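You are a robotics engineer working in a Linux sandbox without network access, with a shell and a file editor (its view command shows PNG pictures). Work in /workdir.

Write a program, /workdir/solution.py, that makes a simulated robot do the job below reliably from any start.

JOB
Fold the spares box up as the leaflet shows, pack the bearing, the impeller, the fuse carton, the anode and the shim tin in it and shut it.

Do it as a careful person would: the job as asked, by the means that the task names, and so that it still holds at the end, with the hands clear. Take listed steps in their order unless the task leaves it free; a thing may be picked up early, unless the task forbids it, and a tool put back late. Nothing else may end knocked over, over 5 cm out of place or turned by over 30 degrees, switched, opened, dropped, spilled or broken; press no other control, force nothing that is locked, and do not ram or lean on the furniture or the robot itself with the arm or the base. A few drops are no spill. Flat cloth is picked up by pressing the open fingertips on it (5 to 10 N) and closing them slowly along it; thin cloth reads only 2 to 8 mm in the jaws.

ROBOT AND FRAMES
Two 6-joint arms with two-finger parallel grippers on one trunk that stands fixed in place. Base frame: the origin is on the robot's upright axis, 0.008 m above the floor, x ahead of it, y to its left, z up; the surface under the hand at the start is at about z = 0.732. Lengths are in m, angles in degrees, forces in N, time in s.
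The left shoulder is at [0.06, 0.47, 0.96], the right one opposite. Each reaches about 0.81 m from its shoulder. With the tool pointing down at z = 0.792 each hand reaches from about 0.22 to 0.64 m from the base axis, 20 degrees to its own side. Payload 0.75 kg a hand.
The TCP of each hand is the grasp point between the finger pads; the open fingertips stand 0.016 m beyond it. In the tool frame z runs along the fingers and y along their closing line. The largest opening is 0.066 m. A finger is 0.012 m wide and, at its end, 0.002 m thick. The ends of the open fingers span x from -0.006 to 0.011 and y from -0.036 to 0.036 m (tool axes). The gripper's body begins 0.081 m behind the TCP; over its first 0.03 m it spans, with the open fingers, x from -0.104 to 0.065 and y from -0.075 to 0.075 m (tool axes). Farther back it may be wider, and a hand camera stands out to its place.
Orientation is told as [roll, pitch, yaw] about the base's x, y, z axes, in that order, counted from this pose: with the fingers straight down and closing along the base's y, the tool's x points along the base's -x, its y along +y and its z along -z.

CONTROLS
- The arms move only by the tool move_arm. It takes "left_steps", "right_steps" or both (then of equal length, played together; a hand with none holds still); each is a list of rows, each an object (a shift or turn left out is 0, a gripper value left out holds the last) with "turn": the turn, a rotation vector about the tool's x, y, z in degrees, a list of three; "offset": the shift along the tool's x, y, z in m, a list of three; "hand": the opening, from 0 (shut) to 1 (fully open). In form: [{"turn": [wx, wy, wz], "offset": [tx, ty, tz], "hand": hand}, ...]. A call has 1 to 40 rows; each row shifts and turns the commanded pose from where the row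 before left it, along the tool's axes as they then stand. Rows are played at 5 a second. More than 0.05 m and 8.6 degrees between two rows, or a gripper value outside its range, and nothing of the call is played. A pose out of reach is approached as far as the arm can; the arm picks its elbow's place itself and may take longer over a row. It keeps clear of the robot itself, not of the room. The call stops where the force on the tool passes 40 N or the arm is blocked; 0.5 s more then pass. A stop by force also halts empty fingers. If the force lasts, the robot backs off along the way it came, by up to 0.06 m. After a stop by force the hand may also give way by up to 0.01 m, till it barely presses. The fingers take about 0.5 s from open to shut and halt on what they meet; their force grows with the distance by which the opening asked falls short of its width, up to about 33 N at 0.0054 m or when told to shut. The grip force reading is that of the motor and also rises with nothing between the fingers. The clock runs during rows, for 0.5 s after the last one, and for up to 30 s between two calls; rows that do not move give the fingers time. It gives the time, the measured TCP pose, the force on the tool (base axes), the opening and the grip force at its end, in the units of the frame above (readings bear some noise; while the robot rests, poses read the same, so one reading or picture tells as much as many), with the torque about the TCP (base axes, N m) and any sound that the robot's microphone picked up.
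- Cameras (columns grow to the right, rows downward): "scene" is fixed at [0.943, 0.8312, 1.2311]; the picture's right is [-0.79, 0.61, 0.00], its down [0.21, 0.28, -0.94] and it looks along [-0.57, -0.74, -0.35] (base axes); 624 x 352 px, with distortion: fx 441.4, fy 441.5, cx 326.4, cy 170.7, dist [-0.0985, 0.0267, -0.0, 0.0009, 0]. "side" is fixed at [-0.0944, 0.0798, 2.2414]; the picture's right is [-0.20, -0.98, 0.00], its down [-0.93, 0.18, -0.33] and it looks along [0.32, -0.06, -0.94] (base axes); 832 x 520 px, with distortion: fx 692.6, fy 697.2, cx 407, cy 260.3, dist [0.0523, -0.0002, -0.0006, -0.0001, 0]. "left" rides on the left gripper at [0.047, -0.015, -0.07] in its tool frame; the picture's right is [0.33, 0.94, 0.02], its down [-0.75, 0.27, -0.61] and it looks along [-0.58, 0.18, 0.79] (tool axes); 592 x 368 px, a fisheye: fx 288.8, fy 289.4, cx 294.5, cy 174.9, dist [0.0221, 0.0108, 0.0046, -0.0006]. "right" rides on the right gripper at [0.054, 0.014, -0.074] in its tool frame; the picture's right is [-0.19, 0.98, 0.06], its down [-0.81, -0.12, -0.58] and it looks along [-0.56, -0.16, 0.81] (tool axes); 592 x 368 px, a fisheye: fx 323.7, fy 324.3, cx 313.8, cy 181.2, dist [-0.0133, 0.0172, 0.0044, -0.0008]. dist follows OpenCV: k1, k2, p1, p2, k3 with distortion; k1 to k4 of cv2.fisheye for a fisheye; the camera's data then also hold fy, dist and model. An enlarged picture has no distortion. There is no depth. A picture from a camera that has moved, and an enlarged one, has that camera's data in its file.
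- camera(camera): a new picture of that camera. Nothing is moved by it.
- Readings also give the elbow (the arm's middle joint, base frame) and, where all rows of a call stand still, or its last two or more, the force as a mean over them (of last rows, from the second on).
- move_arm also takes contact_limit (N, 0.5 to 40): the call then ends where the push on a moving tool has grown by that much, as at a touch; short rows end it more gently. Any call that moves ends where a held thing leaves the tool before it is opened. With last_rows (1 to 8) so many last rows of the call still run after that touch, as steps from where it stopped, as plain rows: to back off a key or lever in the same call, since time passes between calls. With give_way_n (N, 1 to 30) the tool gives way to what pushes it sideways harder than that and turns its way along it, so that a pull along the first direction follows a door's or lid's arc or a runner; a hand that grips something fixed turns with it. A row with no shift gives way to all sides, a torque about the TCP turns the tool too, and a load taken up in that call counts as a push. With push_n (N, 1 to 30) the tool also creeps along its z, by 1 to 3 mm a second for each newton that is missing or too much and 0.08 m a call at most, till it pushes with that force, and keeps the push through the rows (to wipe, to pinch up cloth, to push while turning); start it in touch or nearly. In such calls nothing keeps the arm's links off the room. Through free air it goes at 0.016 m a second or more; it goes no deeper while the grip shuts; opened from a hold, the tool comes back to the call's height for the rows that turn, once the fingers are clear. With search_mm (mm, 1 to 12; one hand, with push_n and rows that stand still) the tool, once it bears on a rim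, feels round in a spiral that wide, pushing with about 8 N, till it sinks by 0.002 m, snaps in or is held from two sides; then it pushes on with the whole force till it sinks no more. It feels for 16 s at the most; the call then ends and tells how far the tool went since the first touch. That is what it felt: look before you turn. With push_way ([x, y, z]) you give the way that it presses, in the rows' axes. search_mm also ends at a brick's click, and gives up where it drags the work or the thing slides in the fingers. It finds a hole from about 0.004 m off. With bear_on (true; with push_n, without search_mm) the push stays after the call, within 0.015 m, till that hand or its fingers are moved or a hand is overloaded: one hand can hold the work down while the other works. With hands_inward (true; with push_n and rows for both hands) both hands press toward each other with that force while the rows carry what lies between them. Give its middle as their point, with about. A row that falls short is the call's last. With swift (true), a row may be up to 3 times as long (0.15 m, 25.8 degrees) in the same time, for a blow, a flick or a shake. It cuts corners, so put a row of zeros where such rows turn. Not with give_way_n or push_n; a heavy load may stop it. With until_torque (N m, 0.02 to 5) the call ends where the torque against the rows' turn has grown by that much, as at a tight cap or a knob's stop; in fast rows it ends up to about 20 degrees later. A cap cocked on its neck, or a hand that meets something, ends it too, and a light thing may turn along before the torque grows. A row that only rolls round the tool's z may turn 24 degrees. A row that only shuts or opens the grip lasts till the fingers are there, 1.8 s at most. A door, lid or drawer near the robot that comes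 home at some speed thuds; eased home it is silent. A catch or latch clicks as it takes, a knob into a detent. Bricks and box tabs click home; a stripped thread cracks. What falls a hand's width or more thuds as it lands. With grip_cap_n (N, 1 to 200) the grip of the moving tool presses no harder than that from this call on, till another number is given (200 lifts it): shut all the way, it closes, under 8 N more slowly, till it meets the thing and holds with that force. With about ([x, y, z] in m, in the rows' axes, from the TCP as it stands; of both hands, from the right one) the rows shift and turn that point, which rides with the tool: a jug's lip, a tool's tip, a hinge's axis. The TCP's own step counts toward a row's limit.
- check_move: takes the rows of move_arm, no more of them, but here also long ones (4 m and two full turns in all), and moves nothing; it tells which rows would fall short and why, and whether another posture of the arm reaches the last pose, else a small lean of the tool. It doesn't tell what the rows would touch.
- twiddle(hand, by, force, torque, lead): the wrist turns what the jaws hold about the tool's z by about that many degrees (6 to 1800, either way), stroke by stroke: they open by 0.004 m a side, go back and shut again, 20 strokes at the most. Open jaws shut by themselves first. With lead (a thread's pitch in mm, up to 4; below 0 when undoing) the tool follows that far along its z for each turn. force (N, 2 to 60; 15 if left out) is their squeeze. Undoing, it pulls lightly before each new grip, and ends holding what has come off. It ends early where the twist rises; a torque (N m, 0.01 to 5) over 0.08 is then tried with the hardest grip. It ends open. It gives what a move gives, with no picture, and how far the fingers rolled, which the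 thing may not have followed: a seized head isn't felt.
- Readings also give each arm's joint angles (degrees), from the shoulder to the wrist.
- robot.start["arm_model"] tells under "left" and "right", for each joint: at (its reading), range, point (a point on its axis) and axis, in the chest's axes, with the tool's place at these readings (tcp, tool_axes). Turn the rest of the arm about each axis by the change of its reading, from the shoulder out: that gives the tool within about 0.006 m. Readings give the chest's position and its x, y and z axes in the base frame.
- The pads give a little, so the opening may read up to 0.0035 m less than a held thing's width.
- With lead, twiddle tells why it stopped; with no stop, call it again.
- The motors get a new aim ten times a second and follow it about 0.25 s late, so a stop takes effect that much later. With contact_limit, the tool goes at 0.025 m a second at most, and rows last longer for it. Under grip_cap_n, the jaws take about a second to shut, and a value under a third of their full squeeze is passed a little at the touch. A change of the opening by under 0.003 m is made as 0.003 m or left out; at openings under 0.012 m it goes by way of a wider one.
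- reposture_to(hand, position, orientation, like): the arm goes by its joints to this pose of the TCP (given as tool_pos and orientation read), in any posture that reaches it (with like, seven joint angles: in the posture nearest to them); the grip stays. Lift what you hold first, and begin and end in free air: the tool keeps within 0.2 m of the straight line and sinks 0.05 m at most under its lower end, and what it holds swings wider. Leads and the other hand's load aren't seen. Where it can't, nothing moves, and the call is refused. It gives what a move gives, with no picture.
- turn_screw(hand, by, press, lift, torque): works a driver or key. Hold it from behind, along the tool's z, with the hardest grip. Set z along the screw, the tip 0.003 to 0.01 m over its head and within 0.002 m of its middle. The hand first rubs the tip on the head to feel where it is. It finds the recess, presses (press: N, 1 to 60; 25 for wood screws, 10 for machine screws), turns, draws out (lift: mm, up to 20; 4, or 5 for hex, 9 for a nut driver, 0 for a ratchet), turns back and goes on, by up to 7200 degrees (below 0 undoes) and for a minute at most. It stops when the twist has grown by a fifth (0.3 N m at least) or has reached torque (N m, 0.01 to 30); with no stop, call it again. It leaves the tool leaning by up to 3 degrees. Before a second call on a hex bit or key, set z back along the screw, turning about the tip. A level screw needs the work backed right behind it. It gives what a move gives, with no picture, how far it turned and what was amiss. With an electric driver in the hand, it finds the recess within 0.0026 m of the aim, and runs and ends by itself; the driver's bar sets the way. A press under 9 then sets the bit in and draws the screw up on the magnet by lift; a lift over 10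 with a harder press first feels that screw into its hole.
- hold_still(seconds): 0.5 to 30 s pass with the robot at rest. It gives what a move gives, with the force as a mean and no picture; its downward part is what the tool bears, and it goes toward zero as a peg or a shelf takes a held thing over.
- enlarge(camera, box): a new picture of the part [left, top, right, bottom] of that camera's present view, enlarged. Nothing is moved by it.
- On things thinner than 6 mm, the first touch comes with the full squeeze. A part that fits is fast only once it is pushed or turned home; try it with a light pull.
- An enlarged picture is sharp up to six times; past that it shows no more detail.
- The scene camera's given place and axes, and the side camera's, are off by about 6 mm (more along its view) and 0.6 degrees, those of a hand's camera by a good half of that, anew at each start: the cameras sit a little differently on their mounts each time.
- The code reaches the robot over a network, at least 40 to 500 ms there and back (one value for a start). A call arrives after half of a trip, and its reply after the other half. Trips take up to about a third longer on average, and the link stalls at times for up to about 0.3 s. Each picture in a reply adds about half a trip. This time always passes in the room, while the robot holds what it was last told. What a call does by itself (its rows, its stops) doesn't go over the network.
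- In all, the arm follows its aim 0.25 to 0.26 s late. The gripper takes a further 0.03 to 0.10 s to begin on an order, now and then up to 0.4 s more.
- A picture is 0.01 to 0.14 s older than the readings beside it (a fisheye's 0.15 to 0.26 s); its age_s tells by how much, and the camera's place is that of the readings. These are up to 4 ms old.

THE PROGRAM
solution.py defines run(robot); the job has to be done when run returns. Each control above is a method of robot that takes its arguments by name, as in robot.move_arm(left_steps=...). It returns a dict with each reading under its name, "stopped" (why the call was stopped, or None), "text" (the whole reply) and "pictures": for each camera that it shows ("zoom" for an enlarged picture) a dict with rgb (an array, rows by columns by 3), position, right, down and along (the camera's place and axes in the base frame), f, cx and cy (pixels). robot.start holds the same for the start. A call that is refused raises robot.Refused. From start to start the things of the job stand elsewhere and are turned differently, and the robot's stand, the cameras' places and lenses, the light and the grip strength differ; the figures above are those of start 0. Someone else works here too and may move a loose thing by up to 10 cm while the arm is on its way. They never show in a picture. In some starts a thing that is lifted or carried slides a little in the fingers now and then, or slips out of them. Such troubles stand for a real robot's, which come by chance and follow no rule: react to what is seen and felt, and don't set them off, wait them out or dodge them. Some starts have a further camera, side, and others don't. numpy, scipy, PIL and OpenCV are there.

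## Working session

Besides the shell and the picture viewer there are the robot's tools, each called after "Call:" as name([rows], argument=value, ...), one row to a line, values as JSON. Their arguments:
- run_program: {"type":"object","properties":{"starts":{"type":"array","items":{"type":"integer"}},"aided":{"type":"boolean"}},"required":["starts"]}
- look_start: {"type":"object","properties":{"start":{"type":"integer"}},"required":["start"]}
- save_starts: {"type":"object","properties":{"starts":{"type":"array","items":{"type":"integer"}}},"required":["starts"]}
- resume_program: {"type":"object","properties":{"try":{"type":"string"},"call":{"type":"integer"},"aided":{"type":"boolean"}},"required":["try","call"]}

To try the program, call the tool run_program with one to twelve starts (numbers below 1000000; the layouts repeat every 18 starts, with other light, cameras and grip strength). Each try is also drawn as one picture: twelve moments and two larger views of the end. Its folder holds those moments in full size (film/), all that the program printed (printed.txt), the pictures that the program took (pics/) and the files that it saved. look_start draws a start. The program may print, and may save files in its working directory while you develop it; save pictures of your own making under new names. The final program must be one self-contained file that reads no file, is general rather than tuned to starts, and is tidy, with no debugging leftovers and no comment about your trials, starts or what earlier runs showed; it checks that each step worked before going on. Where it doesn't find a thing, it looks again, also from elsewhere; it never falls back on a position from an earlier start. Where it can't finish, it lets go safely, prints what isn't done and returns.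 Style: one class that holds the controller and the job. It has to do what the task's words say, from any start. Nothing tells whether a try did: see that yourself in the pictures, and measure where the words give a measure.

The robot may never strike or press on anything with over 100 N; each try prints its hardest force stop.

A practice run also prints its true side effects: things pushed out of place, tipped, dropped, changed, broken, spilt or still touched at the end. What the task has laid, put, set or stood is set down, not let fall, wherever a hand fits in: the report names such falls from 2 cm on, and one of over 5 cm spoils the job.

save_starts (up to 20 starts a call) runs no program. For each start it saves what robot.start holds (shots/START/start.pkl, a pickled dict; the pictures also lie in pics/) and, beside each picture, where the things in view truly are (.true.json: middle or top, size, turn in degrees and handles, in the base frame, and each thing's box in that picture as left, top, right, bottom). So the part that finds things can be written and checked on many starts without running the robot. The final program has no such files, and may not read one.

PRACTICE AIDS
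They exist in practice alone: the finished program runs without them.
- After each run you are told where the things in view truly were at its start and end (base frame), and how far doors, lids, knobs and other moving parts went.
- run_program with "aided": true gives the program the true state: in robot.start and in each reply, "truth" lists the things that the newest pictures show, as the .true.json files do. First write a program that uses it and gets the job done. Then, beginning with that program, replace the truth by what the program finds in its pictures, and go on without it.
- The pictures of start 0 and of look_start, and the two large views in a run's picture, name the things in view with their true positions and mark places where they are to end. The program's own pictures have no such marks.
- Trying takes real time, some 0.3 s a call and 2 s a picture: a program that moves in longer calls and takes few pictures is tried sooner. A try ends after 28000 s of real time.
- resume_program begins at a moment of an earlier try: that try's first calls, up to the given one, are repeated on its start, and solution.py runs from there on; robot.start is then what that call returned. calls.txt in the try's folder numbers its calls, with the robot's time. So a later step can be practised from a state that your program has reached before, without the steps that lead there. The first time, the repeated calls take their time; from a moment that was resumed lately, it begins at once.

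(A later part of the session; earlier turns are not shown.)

```bash
cd /workdir; cat src/a_head.py src/a_strokes.py
```

```text
"""Fold the spares box, pack the five spares in it and shut it.

Lengths are in mm and angles in degrees, except in the calls to the robot.
Box frame: origin in the middle of the base panel, +X away from the robot, +Y toward the lid.
Hand frame: origin between the fingertips, z toward the wrist, y along the closing line.
"""
from contextlib import suppress
from itertools import product

import cv2
import numpy as np
from scipy.ndimage import map_coordinates
from scipy.optimize import least_squares
from scipy.spatial import cKDTree
from scipy.spatial.transform import Rotation

LEFT, RIGHT = HANDS = ("left", "right")
OTHER = {LEFT: RIGHT, RIGHT: LEFT}
SIDES = {1: "far", -1: "near"}


def require(condition, complaint):
    if not condition:
        raise RuntimeError(complaint)


# ---------------------------------------------------------------- geometry

def sin(a):
    return np.sin(np.radians(a))


def cos(a):
    return np.cos(np.radians(a))


def atan2(y, x):
    return np.degrees(np.arctan2(y, x))


def norm(v):
    return np.linalg.norm(v, axis=-1)


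def unit(v):
    return v / (norm(v)[..., None] + 1e-12)


def at(x=0, y=0, z=0):
    place = np.stack(np.broadcast_arrays(x, y, z), -1)
    frame = np.zeros(place.shape[:-1] + (4, 4)) + np.eye(4)
    frame[..., :3, 3] = place
    return frame


def turn(axis, angle):
    frame = np.zeros(np.shape(angle) + (4, 4)) + np.eye(4)
    i, j = (axis + 1) % 3, (axis + 2) % 3
    frame[..., i, i] = frame[..., j, j] = cos(angle)
    frame[..., j, i] = sin(angle)
    frame[..., i, j] = -sin(angle)
    return frame


def rx(angle):
    return turn(0, angle)


def ry(angle):
    return turn(1, angle)


def rz(angle):
    return turn(2, angle)


def inv(frame):
    return np.linalg.inv(frame)


def apply(frame, points):
    """Points (n, 3) of one frame or of many, in the parent frame."""
    return np.asarray(points, float) @ np.swapaxes(frame[..., :3, :3], -1, -2) + frame[..., None, :3, 3]


def from_vector(v):
    frame = at(*v[:3])
    frame[:3, :3] = Rotation.from_rotvec(v[3:], degrees=True).as_matrix()
    return frame


def to_vector(frame):
    spin = Rotation.from_matrix(frame[..., :3, :3]).as_rotvec(degrees=True)
    return np.concatenate([frame[..., :3, 3], spin], -1)


def yaw(frame):
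    return atan2(frame[..., 1, 0], frame[..., 0, 0])


def tool(x, y, z, lean_x=0, lean_y=0, heading=0, finger=0):
    """Hand pose with the point `finger` of its closing line at x, y, z and the wrist leaning toward +X, +Y."""
    return at(x, y, z) @ rx(np.negative(lean_y)) @ ry(lean_x) @ rz(heading) @ at(0, np.negative(finger), 0)


def beyond(points, low, high):
    """Signed distance of points from a block."""
    out = np.maximum(low - points, points - high)
    return norm(np.maximum(out, 0)) + np.minimum(out.max(-1), 0)


# ---------------------------------------------------------------- the arms

SHOULDER = {LEFT: (60, 470, 960), RIGHT: (60, -470, 960)}
UPPER_ARM, FOREARM, WRIST_TO_TCP = (59.55, 0, 300), 300, 199.74
JOINT_SIGN = {LEFT: np.array([-1, 1, 1, -1, 1, -1]), RIGHT: np.ones(6)}
# The lower bounds of elbow and wrist keep the arm off its singular postures.
JOINT_LOW, JOINT_HIGH = np.array([-170, -100, 24, -170, 12, -170]), np.array([170, 64, 162, 170, 123, 170])
TCP_TO_HAND = at(4, 0, 16) @ ry(180)
JAWS = 66
SHOULDER_STIFFNESS = 5200  # N mm a degree
PLATE = np.array([[-400, -700, 0], [170, 700, 833]])  # the robot's own mounting plate
TURRET = 112, 1050  # radius and top of what each arm stands on
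HOME = {LEFT: at(300, 400, 1010), RIGHT: at(300, -400, 1010)}
# Balls (x, y, z, radius) round one finger, and round the rest of the hand.
FINGER_BALLS = np.array([(0, 1, 4, 4), (2, 5, 18, 8), (4, 10, 35, 12), (7, 14, 60, 17)])
HAND_BALLS = np.array([(x, y, 101, 9) for x in (-7, 15) for y in (-66, 66)]
                      + [(4, y, 111, 20) for y in (-55, -28, 0, 28, 55)]
                      + [(4, 0, 141, 33), (4, 0, 181, 30), (86, 0, 121, 32), (49, 0, 131, 22)])
FOREARM_BALLS = np.array([(0, 0, z, 33) for z in range(FOREARM, 0, -50)])
LOAD_BALLS = np.array([(x, y, 5, 14) for x in (-16, 16) for y in (-16, 16)])
TIP_CORNER = (-3.5, 34.7, 0)  # the corner of an open finger that stands out in its hand's pictures
FINGER_HULL = np.array([(-5, -1, -1), (6, -1, -1), (-5, 2, -1), (6, 2, -1), (-12, 3, 50), (-12, 25, 50),
                        (24, 3, 50), (24, 25, 50), (-20, 4, 72), (-20, 28, 72), (28, 4, 72), (28, 28, 72)])


def links(hand, q):
    """Frames of the elbow, the wrist and the hand for joint angles (..., 6)."""
    q = np.moveaxis(q, -1, 0)
    elbow = at(*SHOULDER[hand]) @ rz(q[0]) @ ry(q[1]) @ at(*UPPER_ARM) @ ry(q[2])
    wrist = elbow @ at(z=FOREARM) @ rz(q[3])
    return elbow, wrist, wrist @ ry(q[4]) @ rz(q[5]) @ at(z=WRIST_TO_TCP) @ TCP_TO_HAND


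def forward(hand, q):
    return links(hand, q)[2]


def joints(hand, pose):
    """Joint angles for hand poses; out of reach, the elbow's goes on below its range."""
    flange = pose @ inv(at(z=WRIST_TO_TCP) @ TCP_TO_HAND)
    x, y, z = np.moveaxis(flange[..., :3, 3] - SHOULDER[hand], -1, 0)
    upper, crank = np.hypot(UPPER_ARM[0], UPPER_ARM[2]), atan2(UPPER_ARM[0], UPPER_ARM[2])
    c = (x * x + y * y + z * z - upper ** 2 - FOREARM ** 2) / (2 * upper * FOREARM)
    bend = np.degrees(np.arccos(np.clip(c, -1, 1)))
    waist = atan2(y, x)
    shoulder = atan2(np.hypot(x, y), z) - atan2(FOREARM * sin(bend), upper + FOREARM * cos(bend)) - crank
    m = ry(-shoulder - bend - crank) @ rz(-waist) @ flange
    return np.stack([waist, shoulder, bend + crank - 60 * np.maximum(c - 1, 0),
                     atan2(m[..., 1, 2], m[..., 0, 2]), np.degrees(np.arccos(np.clip(m[..., 2, 2], -1, 1))),
                     atan2(m[..., 2, 1], -m[..., 2, 0])], -1)


def lag(hand, q, way):
    """How far gravity and friction leave each joint from its command, after it has moved that way."""
    elbow, wrist, pose = links(hand, q)
    outward = np.array([cos(q[0]), sin(q[0]), 0]) / 1000
    e, w, g = elbow[:3, 3], wrist[:3, 3], apply(pose, [(24, 0, 113)])[0]
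    masses = [(.545, e), (.73, e + .625 * (w - e)), (.705, g)]
    at_shoulder, at_elbow = (9.81 * sum(m * (p - o) @ outward for m, p in masses) for o in (SHOULDER[hand], e))
    at_wrist = np.cross(g - w, [0, 0, -.0069])
    middle = [0, .35 + .152 * at_shoulder, .09 * at_elbow,
              1.3 * wrist[:3, 2] @ at_wrist, .4 * wrist[:3, 1] @ at_wrist, 0]
    return middle - way * [.16, .64 + .074 * at_shoulder, .33 + .06 * at_elbow, .22, .3, .22]


def balls(hand, q, opening, loaded=False):
    """Centres and radii of balls round the fingers (the first eight), the hand, the forearm and a held spare."""
    elbow, _, pose = links(hand, q)
    finger = FINGER_BALLS + [0, opening / 2, 0, 0]
    lens = [(-52, 15 if hand == RIGHT else -15, 102, 22)]
    groups = [(pose, np.vstack([finger, finger * [1, -1, 1, 1], HAND_BALLS, lens])), (elbow, FOREARM_BALLS)]
    if loaded:
        groups.append((at(*np.moveaxis(pose[..., :3, 3], -1, 0)), LOAD_BALLS))
    return (np.concatenate([apply(frame, group[:, :3]) for frame, group in groups], -2),
            np.concatenate([group[:, 3] for _, group in groups]))


# ---------------------------------------------------------------- the blank

def mirrored(half):
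    return half + [(-x, y) for x, y in half[::-1]]


def blank_panels():
    """name: parent, its crease (x, y, direction in which the panel leaves it), convex pieces of its outline."""
    tab = [(35.5, -180), (71, -180), (71, -184.8), (69, -187.4), (37.2, -187.4), (35.5, -184.8)]
    panels = {
        "base": (None, (0, 0, 0), [mirrored([(96.6, -81.8), (96.6, 81.7)])]),
        "front wall": ("base", (0, -81.8, -90), [mirrored([(98.1, -131.7), (98.1, -81.8)])]),
        "wall top": ("front wall", (0, -130.6, -90), [mirrored([(94.2, -137.4), (94.2, -130.6)])]),
        "inner wall": ("wall top", (0, -137.4, -90),
                       [mirrored([(90.8, -184.8), (93.6, -137.4)]), tab, [(-x, y) for x, y in tab]]),
        "back wall": ("base", (0, 81.7, 90), [mirrored([(96.7, 81.7), (96.7, 131.7)])]),
        "lid": ("back wall", (0, 130.9, 90), [mirrored([(93, 130.9), (93, 284.8)])]),
        "flap": ("lid", (0, 283.8, 90), [mirrored([(87, 283.8), (75.4, 324)])])}
    for g, name in SIDES.items():
        def flip(outline):
            return [[(g * x, y) for x, y in outline]]
        side, outward = name + " side", 90 - 90 * g
        panels[side] = ("base", (g * 96.6, 0, outward), flip([(96.6, -79), (145.2, -79), (145.2, 79), (96.6, 79)]))
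        panels[name + " front ear"] = (side, (0, -78.2, -90), flip(
            [(100, -138.2), (133.3, -138.2), (143.3, -119), (143.3, -78.2), (100, -78.2)]))
        panels[name + " back ear"] = (side, (0, 78.3, 90), flip(
            [(100, 78.3), (143.3, 78.3), (143.3, 115.3), (133.3, 134.8), (100, 134.8)]))
        panels[name + " wing"] = ("lid", (g * 92, 0, outward), flip(
            [(92, 137.5), (100.5, 139), (108.5, 144.4), (117, 154), (125, 166.5), (132.6, 182), (132.6, 261), (92, 277)]))
    return panels


PANELS = blank_panels()
CREASE = {name: at(x, y) @ rz(a) for name, (_, (x, y, a), _) in PANELS.items()}
FROM_CREASE = {name: inv(frame) for name, frame in CREASE.items()}
PIECES = [(name, np.array([(x, y, z) for z in (-1.5, 1.5) for x, y in outline]))
          for name, (_, _, outlines) in PANELS.items() for outline in outlines]
FRONT_FOLDED = {"front wall": 89.5, "wall top": 88, "inner wall": 91, "far side": 89, "near side": 89,
                "far front ear": 90, "near front ear": 90}
LEAFLET_SIZE, LEAFLET_LEAN = (420, 300), 30  # its frame lies in the middle of its foot, with x into it
REAR_STAND, RIB_DEPTH = np.array([(185, -230, -20), (500, 320, 280)]), 75


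def panel_frames(angles):
    """For each panel, the frame that takes its points from the flat blank to the folded box."""
    frames = {}
    for name, (parent, _, _) in PANELS.items():
        frames[name] = frames.get(parent, np.eye(4))
        if angles.get(name):
            frames[name] = frames[name] @ CREASE[name] @ ry(-angles[name]) @ FROM_CREASE[name]
    return frames


def prisms(frame, angles):
    frames = panel_frames(angles)
    return [apply(frame @ frames[name], corners) for name, corners in PIECES]


def rim(corners):
    """Short stretches (n, 2, 3) along the edges of both faces of a prism."""
    lines = [np.linspace(a, b, 2 + int(norm(b - a) / 3)) for face in np.split(corners, 2)
             for a, b in zip(face, np.roll(face, 1, 0))]
    return np.vstack([np.stack([line[:-1], line[1:]], 1) for line in lines])


STRETCHES = np.vstack([rim(corners) for _, corners in PIECES])
STRETCH_PANEL = np.concatenate([[list(PANELS).index(name)] * len(rim(corners)) for name, corners in PIECES])


def stretches(frame, angles, which=slice(None)):
    return apply((frame @ np.array(list(panel_frames(angles).values())))[STRETCH_PANEL[which]], STRETCHES[which])


def box_distance(points, angles, pieces=PIECES):
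    """Distance of points (box frame) from the nearest panel."""
    frames = panel_frames(angles)
    return np.min([beyond(apply(inv(frames[name]), points), corners.min(0), corners.max(0))
                   for name, corners in pieces], 0)


# ---------------------------------------------------------------- the hand cameras

def project(picture, points):
    x, y, z = np.moveaxis(points, -1, 0)
    k, r = picture["dist"], np.hypot(x, y) + 1e-9
    t = np.minimum(np.arctan2(r, z), 1.7)
    s = t * (1 + k[0] * t ** 2 + k[1] * t ** 4 + k[2] * t ** 6 + k[3] * t ** 8) / r
    return np.stack([picture["cx"] + picture["f"] * x * s, picture["cy"] + picture["fy"] * y * s], -1)


def rays(picture, pixels):
    if not len(pixels):
        return np.zeros((0, 3))
    matrix = np.array([[picture["f"], 0, picture["cx"]], [0, picture["fy"], picture["cy"]], [0, 0, 1]])
    flat = cv2.fisheye.undistortPoints(np.array(pixels, float)[:, None], matrix, np.array(picture["dist"], float))
    return unit(np.c_[flat[:, 0], np.ones(len(flat))])


def outside(sights, solids):
    """Angle (radians) by which each ray passes outside the outline of convex prisms; negative inside."""
    nearest = np.full(len(sights), np.inf)
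    for size in {len(corners) for corners in solids}:
        corners = unit(np.array([c for c in solids if len(c) == size]))
        ring = np.arange(size // 2)
        ahead = np.roll(ring, 1)
        planes = unit(np.cross(corners[:, np.r_[ring, ring + size // 2, ring]],
                               corners[:, np.r_[ahead, ahead + size // 2, ring + size // 2]]))
        planes = np.concatenate([planes, -planes], 1)
        reach = (planes @ np.swapaxes(corners, 1, 2)).max(2)
        bounding = np.argsort(reach, 1)[:, :size // 2 + 2, None]
        gaps = np.take_along_axis(planes, bounding, 1) @ sights.T - np.take_along_axis(reach[..., None], bounding, 1)
        nearest = np.minimum(nearest, gaps.max(1).min(0))
    return nearest


def match_edges(picture, view, angles, gate):
    """Pair a picture's edge points with stretches of the box's outline that are near and face the same way."""
    ends, pixel = stretches(view, angles), 1 / picture["f"]
    index = np.tile(np.arange(len(ends)), 2)
    sights, across = unit(ends.mean(1))[index], unit(np.cross(ends[:, 0], ends[:, 1]))
    outward = np.vstack([across, -across])
    bare = outside(sights + 2 * pixel * outward, prisms(view, angles)) > 1.8 * pixel
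    weight = (gate + 4) * pixel / .6
    tree = cKDTree(np.c_[sights, weight * outward][bare])
    distance, nearest = tree.query(np.c_[picture["edges"], weight * picture["outward"]])
    close = distance < (gate + 4) * pixel
    return picture["edges"][close], index[bare][nearest[close]]


def fit_outline(pictures, model, spread, gates=(30, 12, 4, 2)):
    """Fit parameters, expected within `spread` of 0, for which model(x) gives the box's views and fold angles."""
    x = np.zeros(len(spread))
    for gate in gates:
        views, angles = model(x)
        pairs = [match_edges(picture, view, angles, gate) for picture, view in zip(pictures, views)]

        def misses(v):
            views, angles = model(v)
            parts = []
            for picture, view, (sights, which) in zip(pictures, views, pairs):
                ends = stretches(view, angles, which)
                miss = picture["f"] * (sights * unit(np.cross(ends[:, 0], ends[:, 1]))).sum(1) / (gate / 3)
                parts.append(np.sign(miss) * np.sqrt(np.log1p(miss ** 2)))
            return np.concatenate([v / spread * max(gate / 6, 1), *parts])

        fit = least_squares(misses, x, x_scale=spread, max_nfev=10, ftol=1e-3)
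        x = fit.x
    return x, fit.jac[len(x):], fit.fun[len(x):]


def on_plane(camera, sights, height):
    """Where rays meet a level plane."""
    way = sights @ camera[:3, :3].T
    return camera[:3, 3] + way * ((camera[2, 3] - height) / np.maximum(-way[:, 2], .02))[:, None]


def grow(mask, size):
    return cv2.dilate(mask.astype("u1"), cv2.getStructuringElement(cv2.MORPH_ELLIPSE, (size, size))) > 0


def shrink(mask, size):
    return ~grow(~mask, size)


# ---------------------------------------------------------------- the strokes
# Each gives its variants as an array (variants, poses, 4, 4) of hand poses in the box frame, the preferred one first.

def variants(stroke, *options):
    return np.array([stroke(*choice) for choice in product(*options)])


def lid_frame(back, lid=0):
    return at(0, 81.7) @ rx(back) @ at(0, 49.2) @ rx(lid) @ at(0, -130.9)


def tipped(angle):
    return at(0, -83, angle * .7) @ rx(angle) @ at(0, 83)


def holding(xs, ys, leans, headings):
    """Both open fingertips come down on the card."""
    return variants(lambda x, y, lean, heading: tool(x, y, [75, 17, 5], 0, lean, heading), xs, ys, leans, headings)


PINS = {LEFT: holding((0, 20, -20), (50,), (28, 38), (90, -90)), RIGHT: holding((0,), (-45,), (-20, -30), (-90, 90))}
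BACK_PIN = holding((0,), (62,), (-25, -35), (-90, -75))
BACKSTOP = variants(lambda heading: tool(0, [-135, -85], [60, 40], 0, -55, heading), (90, -90))


def wall_grip(leans=(0,), headings=(0, 180)):
    """The fingers come down on both faces of the finished front wall."""
    return variants(lambda lean, x, heading: tool(x, -78.4, [75, 22], 0, lean, heading), leans, (0, -30, 30), headings)


STRADDLE_REACH = {"far side": 49, "near side": 49, "wall top": 54.6}


def straddle(panel):
    """One fingertip pins the card inside a crease, and the other lifts the panel by its edge."""
    inside = 62 - STRADDLE_REACH[panel]
    return variants(lambda along, g: CREASE[panel] @ tool(-inside, along, 4, [0, 3, -38], 0, 90 * g, 33 * g),
                    (0, -20, 20) if panel == "wall top" else (0, -30, 30, -60, 60), SIDES)


def straddle_stroke(panel, upright, roll):
    """Poses and openings of a whole straddle; it starts rolled so that the outer fingertip lies below the card's face."""
    reach, local = STRADDLE_REACH[panel], FROM_CREASE[panel] @ upright
    g, pinned = np.sign(local[1, 0]), 59.5 - reach
    up, down = np.r_[roll + np.arange(4), np.linspace(5, 37, 7)], np.linspace(32, 5, 5)
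    spans = np.sqrt(reach ** 2 - (2 + pinned * sin(up)) ** 2) + pinned * cos(up)
    spans = np.r_[[JAWS] * 3, spans, np.linspace(spans[-1] + 4, JAWS, 5)]
    inside = pinned + np.r_[[3] * 3, 4, 3, 2, 1, 1 + .15 * up[4:], .1 * down]
    z = np.r_[60, 14, [4] * 5, [3] * 12]
    poses = CREASE[panel] @ tool(-inside, local[1, 3], z, -np.r_[[roll] * 3, up, down], 0, 90 * g, g * spans / 2)
    return poses, spans - np.r_[[0] * 3, 5, [8] * 10, [0] * 5]


def side_sweep(g, end, start=15):
    """The outer finger takes a side by its raised edge, near that end, and folds it well past upright."""
    up, over = np.linspace(min(start, 70), 90, 6), np.array([110, 130, 150, 166, 140, 110, 80])
    outward = np.r_[[49 * cos(start) + 6] * 4, 37 * cos(up) - 3, 36 * cos(over) - 3 * sin(over), 18]
    z = np.r_[70, 14, 2, 1.5, np.maximum(49 * sin(up) - 15, 1.5), 36 * sin(over) + 4, 70]
    return variants(lambda lean, y, heading: tool(g * (96.6 + outward), end * y, z, 3 * g, end * lean, heading,
                                                  -33 * g * sin(heading)), (12, 24), (35, 58), (90 * end,))


def ear_sweep(g, end, start=0):
    """The outer finger swings an ear in; `end` is -1 at the front, where the sides still lean out, and 1 at the back."""
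    first = min(start, 0) - 25
    a = np.r_[first, np.linspace(first, 130 + 10 * end, 12), 105, 85, 60, 60]
    x, y = g * (100 - 45 * sin(a) - .4 * (end < 0) * a.clip(-25, 0)), end * (78 + 45 * cos(a))
    z = np.r_[80, 20 + (end < 0) * (13 * sin(a[1:-1].clip(0)) - 7), 80]
    return variants(lambda inward, lean: tool(x, y, z, -g * inward, end * lean + 4, 90 * end, -33 * g * end),
                    (0, 7), (16, 28))


EAR_PINCH = np.array([(36, 118, 75, 54), (36, 118, 22, 54), (36, 70, 22, 54), (33, 58, 22, 44), (28, 48, 22, 36),
                      (21, 42, 22, 27), (14, 39, 22, 19), (8, 38, 22, 13), (1.5, 38, 22, 3)])


def ear_pinch(g, end, side=85):
    """The inner finger takes an ear on round, till the jaws press it flat against its side."""
    inside, y, z, opening = EAR_PINCH.T
    x = g * (96.6 + 24 * cos(side) * inside / inside[0] - inside + opening / 2)
    return variants(lambda lean, heading: tool(x, end * y, z, 0, end * lean, end * heading), (20, 32), (90, -90))


def wall_lift():
    """Both fingertips slide under the raised front edge and stand the front wall up."""
    a = np.r_[0, 5, 10, 15, 22, np.arange(30, 106, 15), 85, 65, 45, 30]
    radius = np.interp(a, [0, 15, 45], [94, 90, 85])
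    y, z = np.r_[[-203] * 4, -86 - radius * cos(a), -185], np.r_[50, 12, 3, 2.5, np.maximum(radius * sin(a), 2), 110]
    return variants(lambda lean, heading: tool(0, y, z, 0, lean, heading), (-20, -28), (-90, 90))


def side_grip(leans=(38, 46), ys=(25, 45), sides=(1,)):
    return variants(lambda lean, y, heading, g: tool(g * np.array([106, 106, 97]), y, [90, 50, 28], 0, lean, heading),
                    leans, ys, (-90, 90), sides)


# Place of the pushing fingertip, leans, heading, opening, and by how much the jaws squeeze.
ROLL_OVER = np.array([
    (-55, -175, 115, 0, -16, -78, 66, 0), (-55, -160, 68, 0, -16, -78, 66, 0), (-55, -125, 86, -5, -10, -78, 66, 0),
    (-58, -75, 90, -15, 0, -78, 66, 0), (-62, -48, 74, -22, 8, -78, 66, 0), (-60, -40, 56, -22, 8, -78, 66, 0),
    (-57, -40, 56, -24, 8, -78, 55, 2), (-55, -40, 56, -24, 8, -78, 44, 5), (-55, -39, 56, -24, 8, -78, 44, 5),
    (-55, -38, 38, -20, 8, -78, 44, 3), (-55, -45, 26, -20, 8, -78, 46, 0), (-55, -45, 26, -6, 0, -78, 66, 0),
    (-55, -46, 26, -4, -2, -52, 66, 0), (-55, -47, 26, -2, -4, -26, 66, 0), (-55, -48, 26, 0, -6, 0, 66, 0),
    (-55, -51, 24, 0, -6, 0, 35, 0), (-54, -58, 16, 0, 2, 0, 30, 0), (-53, -58, 10, 0, 12, 0, 30, 0),
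    (-52, -63, 10, 0, 12, 0, 24, 24), (-52, -72, 10, 0, 12, 0, 16, 16), (-52, -78, 10, 0, 3, 0, 9, 9)])


def roll_over():
    """One finger rolls the front wall over while the other draws the near side upright; then both pinch it."""
    return tool(*ROLL_OVER.T[:6], ROLL_OVER[:, 6] / 2)[None]


def lid_lift():
    """The jaws take the flap of the tipped box and swing the lid and the back wall upright."""
    def stroke(lean, heading):
        back = np.array([10, 22, 36, 50, 64, 78, 91, 75, 58, 42, 42])
        lid = np.array([26, 12, 10, 9, 9, 9, 9, 6, 3, 0, 0])
        y = np.array([294, 299, 300, 300, 300, 300, 300, 298, 296, 294, 350])
        taken = at(0, -6, -2) @ tipped(19) @ lid_frame(-2, -1) @ tool(0, [380, 350, 294], [60, 0, 0], 0, 94, heading)
        return np.concatenate([taken, lid_frame(back, lid) @ tool(0, y, 0, 0, 90 + lean * back / 90, heading)])
    return variants(stroke, (8, 16), (0, 180))


def wing_frame(g, lid, angle):
    return lid @ at(92 * g) @ ry(-g * np.asarray(angle))


def wing_lift(g, lid, start=0):
    """From the flap's side the jaws take a wing by its faces and break its crease."""
    angles, y = [start, start, 25, 40, 60, 75, 88, 70, 48, 48], np.r_[345, [251] * 8, 345]
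    return variants(lambda splay, heading: wing_frame(g, lid, angles) @ at(27 * g, y) @ rz(-g * splay)
                    @ tool(0, 0, 0, 0, 90, heading), (8, 0, 20), (90 + 90 * g, 90 - 90 * g))


WING_PINCH = np.array([(45, 345, 10, 24), (45, 246, 10, 24), (26, 246, 14, 28), (14, 246, 21, 35), (0, 246, 25, 38),
                       (-14, 246, 25, 36), (-25, 246, 21, 29), (-32, 246, 15, 21), (-34, 246, 8, 13),
                       (-30, 246, 1.5, 3)])


def wing_pinch(g, lid):
    """The upper finger takes a wing on over, till the jaws press it flat against the lid."""
    outward, y, above, opening = WING_PINCH.T
    return variants(lambda splay, heading: lid @ at(g * (92 + outward), y, above - opening / 2) @ rz(splay)
                    @ tool(0, 0, 0, 0, 90, heading), (0, -12, 12), (0, 180))


def flap_fold(back, lid, start):
    """The jaws take the flap by its faces and turn it in, letting the lid sink meanwhile."""
    angles = np.array([start, start, 25, 40, 60, 80, 95, 108, 85, 55, 55])
    sunk = np.array([0, 0, .1, .2, .3, .4, .45, .5, .3, 0, 0])
    frames = lid_frame(back * (1 - sunk), lid) @ at(0, 283.8) @ rx(angles)
    return variants(lambda x, heading: frames @ tool(x, np.r_[65, [14] * 9, 65], 0, 0, 90, heading), (0, 30, -30), (0, 180))


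# Angles of back wall and lid, how far from its crease the upper finger pushes the lid, and the hand's lean.
LID_PUSH = np.array([(15, 0, 200, 72), (17, 0, 140, 72), (30, 0, 135, 76), (50, 2, 115, 70), (70, 4, 90, 62),
                     (90, 6, 62, 55), (92, 25, 57, 53), (92, 45, 55, 50), (92, 62, 56, 37)])


def lid_push():
    """The upper finger raises the lid and tips it over the box; the lower one ends behind the back wall."""
    back, lid, lever, lean = LID_PUSH.T
    tips = (lid_frame(back, lid) @ at(0, 130.9 + lever, -3))[:, :3, 3].T
    opening = np.interp(back, [30, 70], [0, JAWS])
    return variants(lambda x, heading: at(x) @ tool(*tips, 0, lean, heading, -opening / 2 * cos(heading)),
                    (0, 30, -30), (0, 180))


# Slope of the lid, angle of the flap, the lower finger's place on it, and an allowance for the arm's give.
FLAP_TUCK = np.array([(44, 45, 29, 0), (32, 48, 29, 0), (22, 53, 29, 0), (22, 65, 29, 2), (22, 80, 29, 5), (21, 95, 29, 9),
                      (19, 104, 29, 12), (15, 104, 29, 12), (10.5, 102, 29, 12), (10, 65, 29, 4), (8, 30, 40, 0),
                      (4, 5, 40, 0), (0, -8, 40, 0)])


def flap_tuck():
    """With a fingertip on either side of the flap's crease, the jaws bend it in and take it down behind the front wall.

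    The openings are given as well.
    """
    slope, angle, lever, give = FLAP_TUCK.T
    crease = at(0, give) @ lid_frame(88, 92 - slope) @ at(0, 283.8)
    upper, lower = (crease @ at(0, -20, -1.5))[:, :3, 3], (crease @ rx(angle) @ at(0, lever, -1.5))[:, :3, 3]
    openings, lean = norm(upper - lower), -atan2(*(upper - lower).T[:0:-1])
    return variants(lambda heading: tool(*upper.T, 0, lean, heading, openings / 2 * cos(heading)), (0, 180)), openings


# Length, width, and the squeeze (N) that each spare is held with.
SPARES = {"bearing": (47, 47, 25), "impeller": (46, 46, 14), "fuse carton": (56, 38, 5), "anode": (52, 30, 25),
          "shim tin": (44, 44, 14)}
SLOTS = at([50, -50, 50, -50, 0], [39, 39, -32, -32, 3], 1.5)
PITCHES = np.array([0, 12, -12, 24, -24, 35, -35, 45, -45])


def grasp(heading, pitch, roll=0):
    """Hand pose in the frame of a spare, whose origin lies under its middle, with x along its length."""
    return at(z=12) @ rz(heading) @ ry(pitch) @ rx(roll) @ at(z=-7 + np.abs(roll) / 2.5)
```

```bash
cd /workdir; cat src/b_motion.py
```

```text
class SparesBox:
    """The controller and the job. A step that goes wrong raises RuntimeError."""

    def __init__(self, robot):
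        self.robot, self.reply = robot, robot.start
        self.aim, self.sent = {}, {}  # joint angles meant, and joint angles commanded for them
        self.way = {hand: np.zeros(6) for hand in HANDS}  # the way each joint moved last
        self.trim = {hand: 0 for hand in HANDS}  # extra shoulder command of a pressing hand
        self.adrift = set(HANDS)  # hands whose commanded pose is known only roughly
        self.zero = {hand: np.zeros(6) for hand in HANDS}  # true joint angles less their readings
        self.mount = {hand: np.eye(4) for hand in HANDS}  # true place of each camera in its given one
        self.stand = {hand: np.eye(4) for hand in HANDS}  # takes each arm from its given place to its true one
        self.seats, self.colours = {}, {}  # each camera's given place on its hand, and the tints it sees
        self.busy = None  # a hand that has to stay where it is, though it neither grips nor presses
        self.box, self.leaflet, self.table, self.spares = None, None, None, {}
        self.angles = dict.fromkeys(PANELS, 0.)

    # ------------------------------------------------------------ moving

    def call(self, name, **arguments):
        reply = getattr(self.robot, name)(**arguments)
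        if "left_tool_pos" in reply:
            self.reply = reply
        return reply

    def opening(self, hand):
        return 1000 * self.reply[hand + "_opening"]

    def read_pose(self, hand):
        roll, pitch, heading = self.reply[hand + "_orientation"]
        place = 1000 * np.array(self.reply[hand + "_tool_pos"])
        return at(*place) @ rz(heading) @ ry(pitch) @ rx(roll) @ ry(180) @ TCP_TO_HAND

    def true_joints(self, hand):
        return joints(hand, self.read_pose(hand)) + self.zero[hand]

    def postures(self, hand, poses):
        """Joint angles for poses of the base frame."""
        return joints(hand, inv(self.stand[hand]) @ poses)

    def reached(self, hand):
        return inv(self.box) @ self.stand[hand] @ forward(hand, self.true_joints(hand))

    def aimed(self, hand):
        return inv(self.box) @ self.stand[hand] @ forward(hand, self.aim[hand])

    def command(self, hand, q):
        return q - self.zero[hand] - lag(hand, q, self.way[hand]) + [0, self.trim[hand], 0, 0, 0, 0]

    def anchor(self, hand, q):
        """Give the arm an absolute command in free air, since rows only tell changes."""
        tcp = forward(hand, q) @ inv(TCP_TO_HAND)
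        orientation = Rotation.from_matrix((tcp @ ry(180))[:3, :3]).as_euler("xyz", degrees=True)
        self.call("reposture_to", hand=hand, position=(tcp[:3, 3] / 1000).tolist(), orientation=orientation.tolist(),
                  like=np.insert(q * JOINT_SIGN[hand], 2, 0).tolist())
        self.sent[hand], self.way[hand] = q, np.zeros(6)
        self.aim[hand] = q + self.zero[hand] + lag(hand, q, self.way[hand])
        self.adrift.discard(hand)

    def rows_to(self, hand, command, opening):
        whole = to_vector(inv(forward(hand, self.sent[hand])) @ forward(hand, command))
        count = 1 + int(max(norm(whole[:3]) / 45, norm(whole[3:]) / 8))
        tcps = forward(hand, np.linspace(self.sent[hand], command, count + 1)) @ inv(TCP_TO_HAND)
        self.sent[hand] = command
        grip = {} if opening is None else {"hand": float(np.clip(opening / JAWS, 0, 1))}
        return [{"offset": (v[:3] / 1000).tolist(), "turn": v[3:].tolist(), **grip}
                for v in to_vector(inv(tcps[:-1]) @ tcps[1:])]

    def play(self, hand, path, openings=None, **options):
        """Move through joint angles, a row each, with commands that allow for the joints' lag."""
        waiting = []
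        for q, opening in zip(path, np.broadcast_to(openings, len(path))):
            change = q - self.aim[hand]
            way = np.where(np.abs(change) > .01, np.sign(change), self.way[hand])
            if self.trim[hand]:
                way[1] = 1
            reverses = way[1] != self.way[hand][1] and abs(change[1]) > .17
            self.way[hand] = way
            if reverses:
                waiting.append((self.command(hand, self.aim[hand]), opening))
            waiting.append((self.command(hand, q), opening))
            self.aim[hand] = q
        while waiting:
            rows, owners = [], []
            for index, (command, opening) in enumerate(waiting):
                if len(rows) > 34:
                    break
                rows += self.rows_to(hand, command, opening)
                owners += [index] * (len(rows) - len(owners))
            reply = self.call("move_arm", **{hand + "_steps": rows}, **options)
            stopped = reply["stopped"] or "out of reach" in reply["text"] and f"the {hand} hand does not reach"
            if not stopped:
                waiting = waiting[owners[-1] + 1:]
                continue
            # A stop resets the commands of both hands to where they are.
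            for each in HANDS:
                self.sent[each] = joints(each, self.read_pose(each))
                self.adrift.add(each)
            if "left the tool" not in stopped:
                self.aim[hand], self.trim[hand] = self.true_joints(hand), 0
                raise RuntimeError(stopped)
            self.play(OTHER[hand], [self.aim[OTHER[hand]]])
            row = next((int(word) for word in stopped.split() if word.isdigit()), 1)
            waiting = waiting[owners[min(max(row, 1), len(owners)) - 1]:]

    def go(self, hand, poses, openings=None, step=12, **options):
        """Move in straight lines through poses of the box frame; a list of openings goes with the poses."""
        poses = np.reshape(poses, (-1, 4, 4))
        last, path, marks = self.aimed(hand), [], [0]
        for pose in poses:
            change = to_vector(inv(last) @ pose)
            count = int(max(1, np.ceil(norm(change[:3]) / step - .01), np.ceil(norm(change[3:]) / 6.5)))
            path += [last @ from_vector(change * (i + 1) / count) for i in range(count)]
            marks.append(len(path))
            last = pose
        if np.ndim(openings):
            openings = np.interp(np.arange(len(path)) + 1, marks, np.r_[self.opening(hand), openings])
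        path = self.postures(hand, self.box @ np.array(path))
        if self.joint_room(hand, path).min() < -18 or np.abs(np.diff([self.aim[hand], *path], axis=0)).max() > 60:
            raise RuntimeError(f"the {hand} hand does not reach")
        self.play(hand, path, openings, **options)

    def grip(self, hand, opening, force=200):
        self.play(hand, [self.aim[hand]], opening, grip_cap_n=force)
        return self.opening(hand)

    def give(self, hand):
        """Degrees by which the shoulder yields to a newton under the fingertips."""
        return norm((forward(hand, self.aim[hand])[:3, 3] - SHOULDER[hand])[:2]) / SHOULDER_STIFFNESS

    def deflection(self, hand):
        """How far each joint is from where it would rest in free air."""
        return joints(hand, self.read_pose(hand)) - self.sent[hand] - lag(hand, self.aim[hand], self.way[hand])

    def set_press(self, hand, force):
        """Press down by the shoulder alone from the next move on; a lower Cartesian aim would drag the card."""
        self.trim[hand] = force * self.give(hand) + .3 if force else 0

    def press(self, hand, force):
        self.set_press(hand, force)
        for _ in range(4):
            self.play(hand, [self.aim[hand]])
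            missing = force * self.give(hand) + self.deflection(hand)[1]
            if missing < .17:
                return
            self.trim[hand] += 1.15 * missing
        raise RuntimeError(f"the {hand} hand finds nothing to press on")

    def rise(self, hand, height, opening=None):
        self.set_press(hand, 0)
        pose = self.aimed(hand)
        if pose[2, 3] < height - 8:
            self.go(hand, at(z=height - pose[2, 3]) @ pose, opening, step=20)

    # ------------------------------------------------------------ planning

    def joint_room(self, hand, q):
        read = q - self.zero[hand]
        return 3 * np.minimum(read - JOINT_LOW, JOINT_HIGH - read).min(-1)

    def scene_distance(self, points):
        """Distance from the leaflet, the stand behind it, and the ribs of the wall at the top's right end."""
        width, height = LEAFLET_SIZE
        local = apply(inv(self.leaflet), points)
        return np.min([beyond(apply(ry(-LEAFLET_LEAN), local), (0, -width / 2, -20), (200, width / 2, height)),
                       beyond(local, *REAR_STAND), local[..., 1] - self.table[0, 1] - RIB_DEPTH], 0)

    def room(self, hand, q, opening=JAWS, alone=True, off_box=False, loaded=False):
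        """Least margin of the arm at these joint angles: to its limits, the robot, the top and what stands there."""
        given, radii = balls(hand, q, opening, loaded)
        centres = apply(self.stand[hand], given)
        height = centres[..., 2] - self.box[2, 3]
        commanded, _ = balls(hand, q - self.zero[hand], opening, loaded)
        gaps = [beyond(centres, *PLATE) - 4, beyond(commanded, *PLATE) - 18,
                np.maximum(norm((commanded - SHOULDER[hand])[..., :2]) - TURRET[0], commanded[..., 2] - TURRET[1]),
                np.where(np.arange(len(radii)) < 8, np.inf, height)]
        if self.leaflet is not None:
            gaps.append(self.scene_distance(centres))
        for place in self.spares.values():
            gaps.append(np.maximum(norm(centres[..., :2] - place[:2, 3]) - 28, height - 21))
        if off_box:
            gaps.append(box_distance(apply(inv(self.box), centres), self.angles, PIECES[1:]))
        margin = np.minimum((np.min(gaps, 0) - radii).min(-1), self.joint_room(hand, q))
        return margin if alone else np.minimum(margin, self.gap_to_other(hand, given, radii) - 10)

    def gap_to_other(self, hand, centres, radii):
        others, sizes = balls(OTHER[hand], self.aim[OTHER[hand]], self.opening(OTHER[hand]))
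        return ((norm(centres[..., None, :] - others) - sizes).min(-1) - radii).min(-1)

    def merits(self, hand, paths, boxes, opening=JAWS, **context):
        """Margin of each path (choices, poses) with the box at each place, less a little for later choices."""
        q = self.postures(hand, boxes[..., None, None, :, :] @ paths)
        margin = self.room(hand, q, opening, **context).min(-1)
        wraps = np.abs(np.diff(q, axis=-2)).max((-1, -2), initial=0) > 150
        return np.minimum(margin, 25) - 100 * wraps - np.linspace(0, 5, len(paths))

    def choose(self, hand, paths, opening=JAWS):
        """The variant of a stroke that leaves the arm the most room; the other hand makes way if it is free."""
        other = OTHER[hand]
        free = not self.trim[other] and self.busy != other and self.opening(other) > 15
        merits = self.merits(hand, paths, self.box, opening, alone=free)
        require(merits.max() > -10, f"there is no room for the {hand} hand")
        path = paths[merits.argmax()]
        if free and self.gap_to_other(hand, *balls(hand, self.postures(hand, self.box @ path), JAWS)).min() < 45:
            self.park(other)
        return path

    def choose_hand(self, paths):
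        hand = max(HANDS[::-1], key=lambda each: self.merits(each, paths, self.box).max())
        return hand, self.choose(hand, paths)

    def travel(self, hand, pose, opening=JAWS):
        """Go to a pose of the box frame by the shortest route through free air; an opening of None keeps the grip."""
        self.set_press(hand, 0)
        start, end = self.box @ self.aimed(hand), self.box @ pose
        routes = []
        for lift in (0, 25, 55, 95, 145, 200):
            high_start, high_end = (at(z=max(start[2, 3], end[2, 3]) + lift - each[2, 3]) @ each for each in (start, end))
            for via in ([high_start], [high_end], [high_start, high_end], [high_start, HOME[hand], high_end]):
                stops = self.postures(hand, np.array([start, *via, end]))
                path = np.vstack([np.linspace(a, b, 1 + int(np.ceil(norm((b - a) * [2, 2, 1.5, 1, 1, 1]) / 7)))[1:]
                                  for a, b in zip(stops, stops[1:])] + [stops[-1:]])
                margin = self.room(hand, path, max(opening or 0, self.opening(hand)), alone=False, off_box=True,
                                   loaded=opening is None)
                margin = np.minimum(margin, forward(hand, path)[:, 2, 3] - self.box[2, 3] - 15)
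                routes.append((len(path) + (np.maximum(22 - margin, 0) ** 2).sum() / 10, path))
        if hand in self.adrift or np.abs(self.deflection(hand) / [.5, 1.3, .9, 1, 1, 1]).max() > 1:
            with suppress(self.robot.Refused):
                self.anchor(hand, self.sent[hand])
        self.play(hand, min(routes, key=lambda route: route[0])[1], opening)

    def park(self, hand):
        if norm(forward(hand, self.aim[hand])[:3, 3] - HOME[hand][:3, 3]) > 30:
            self.travel(hand, inv(self.box) @ HOME[hand])
```

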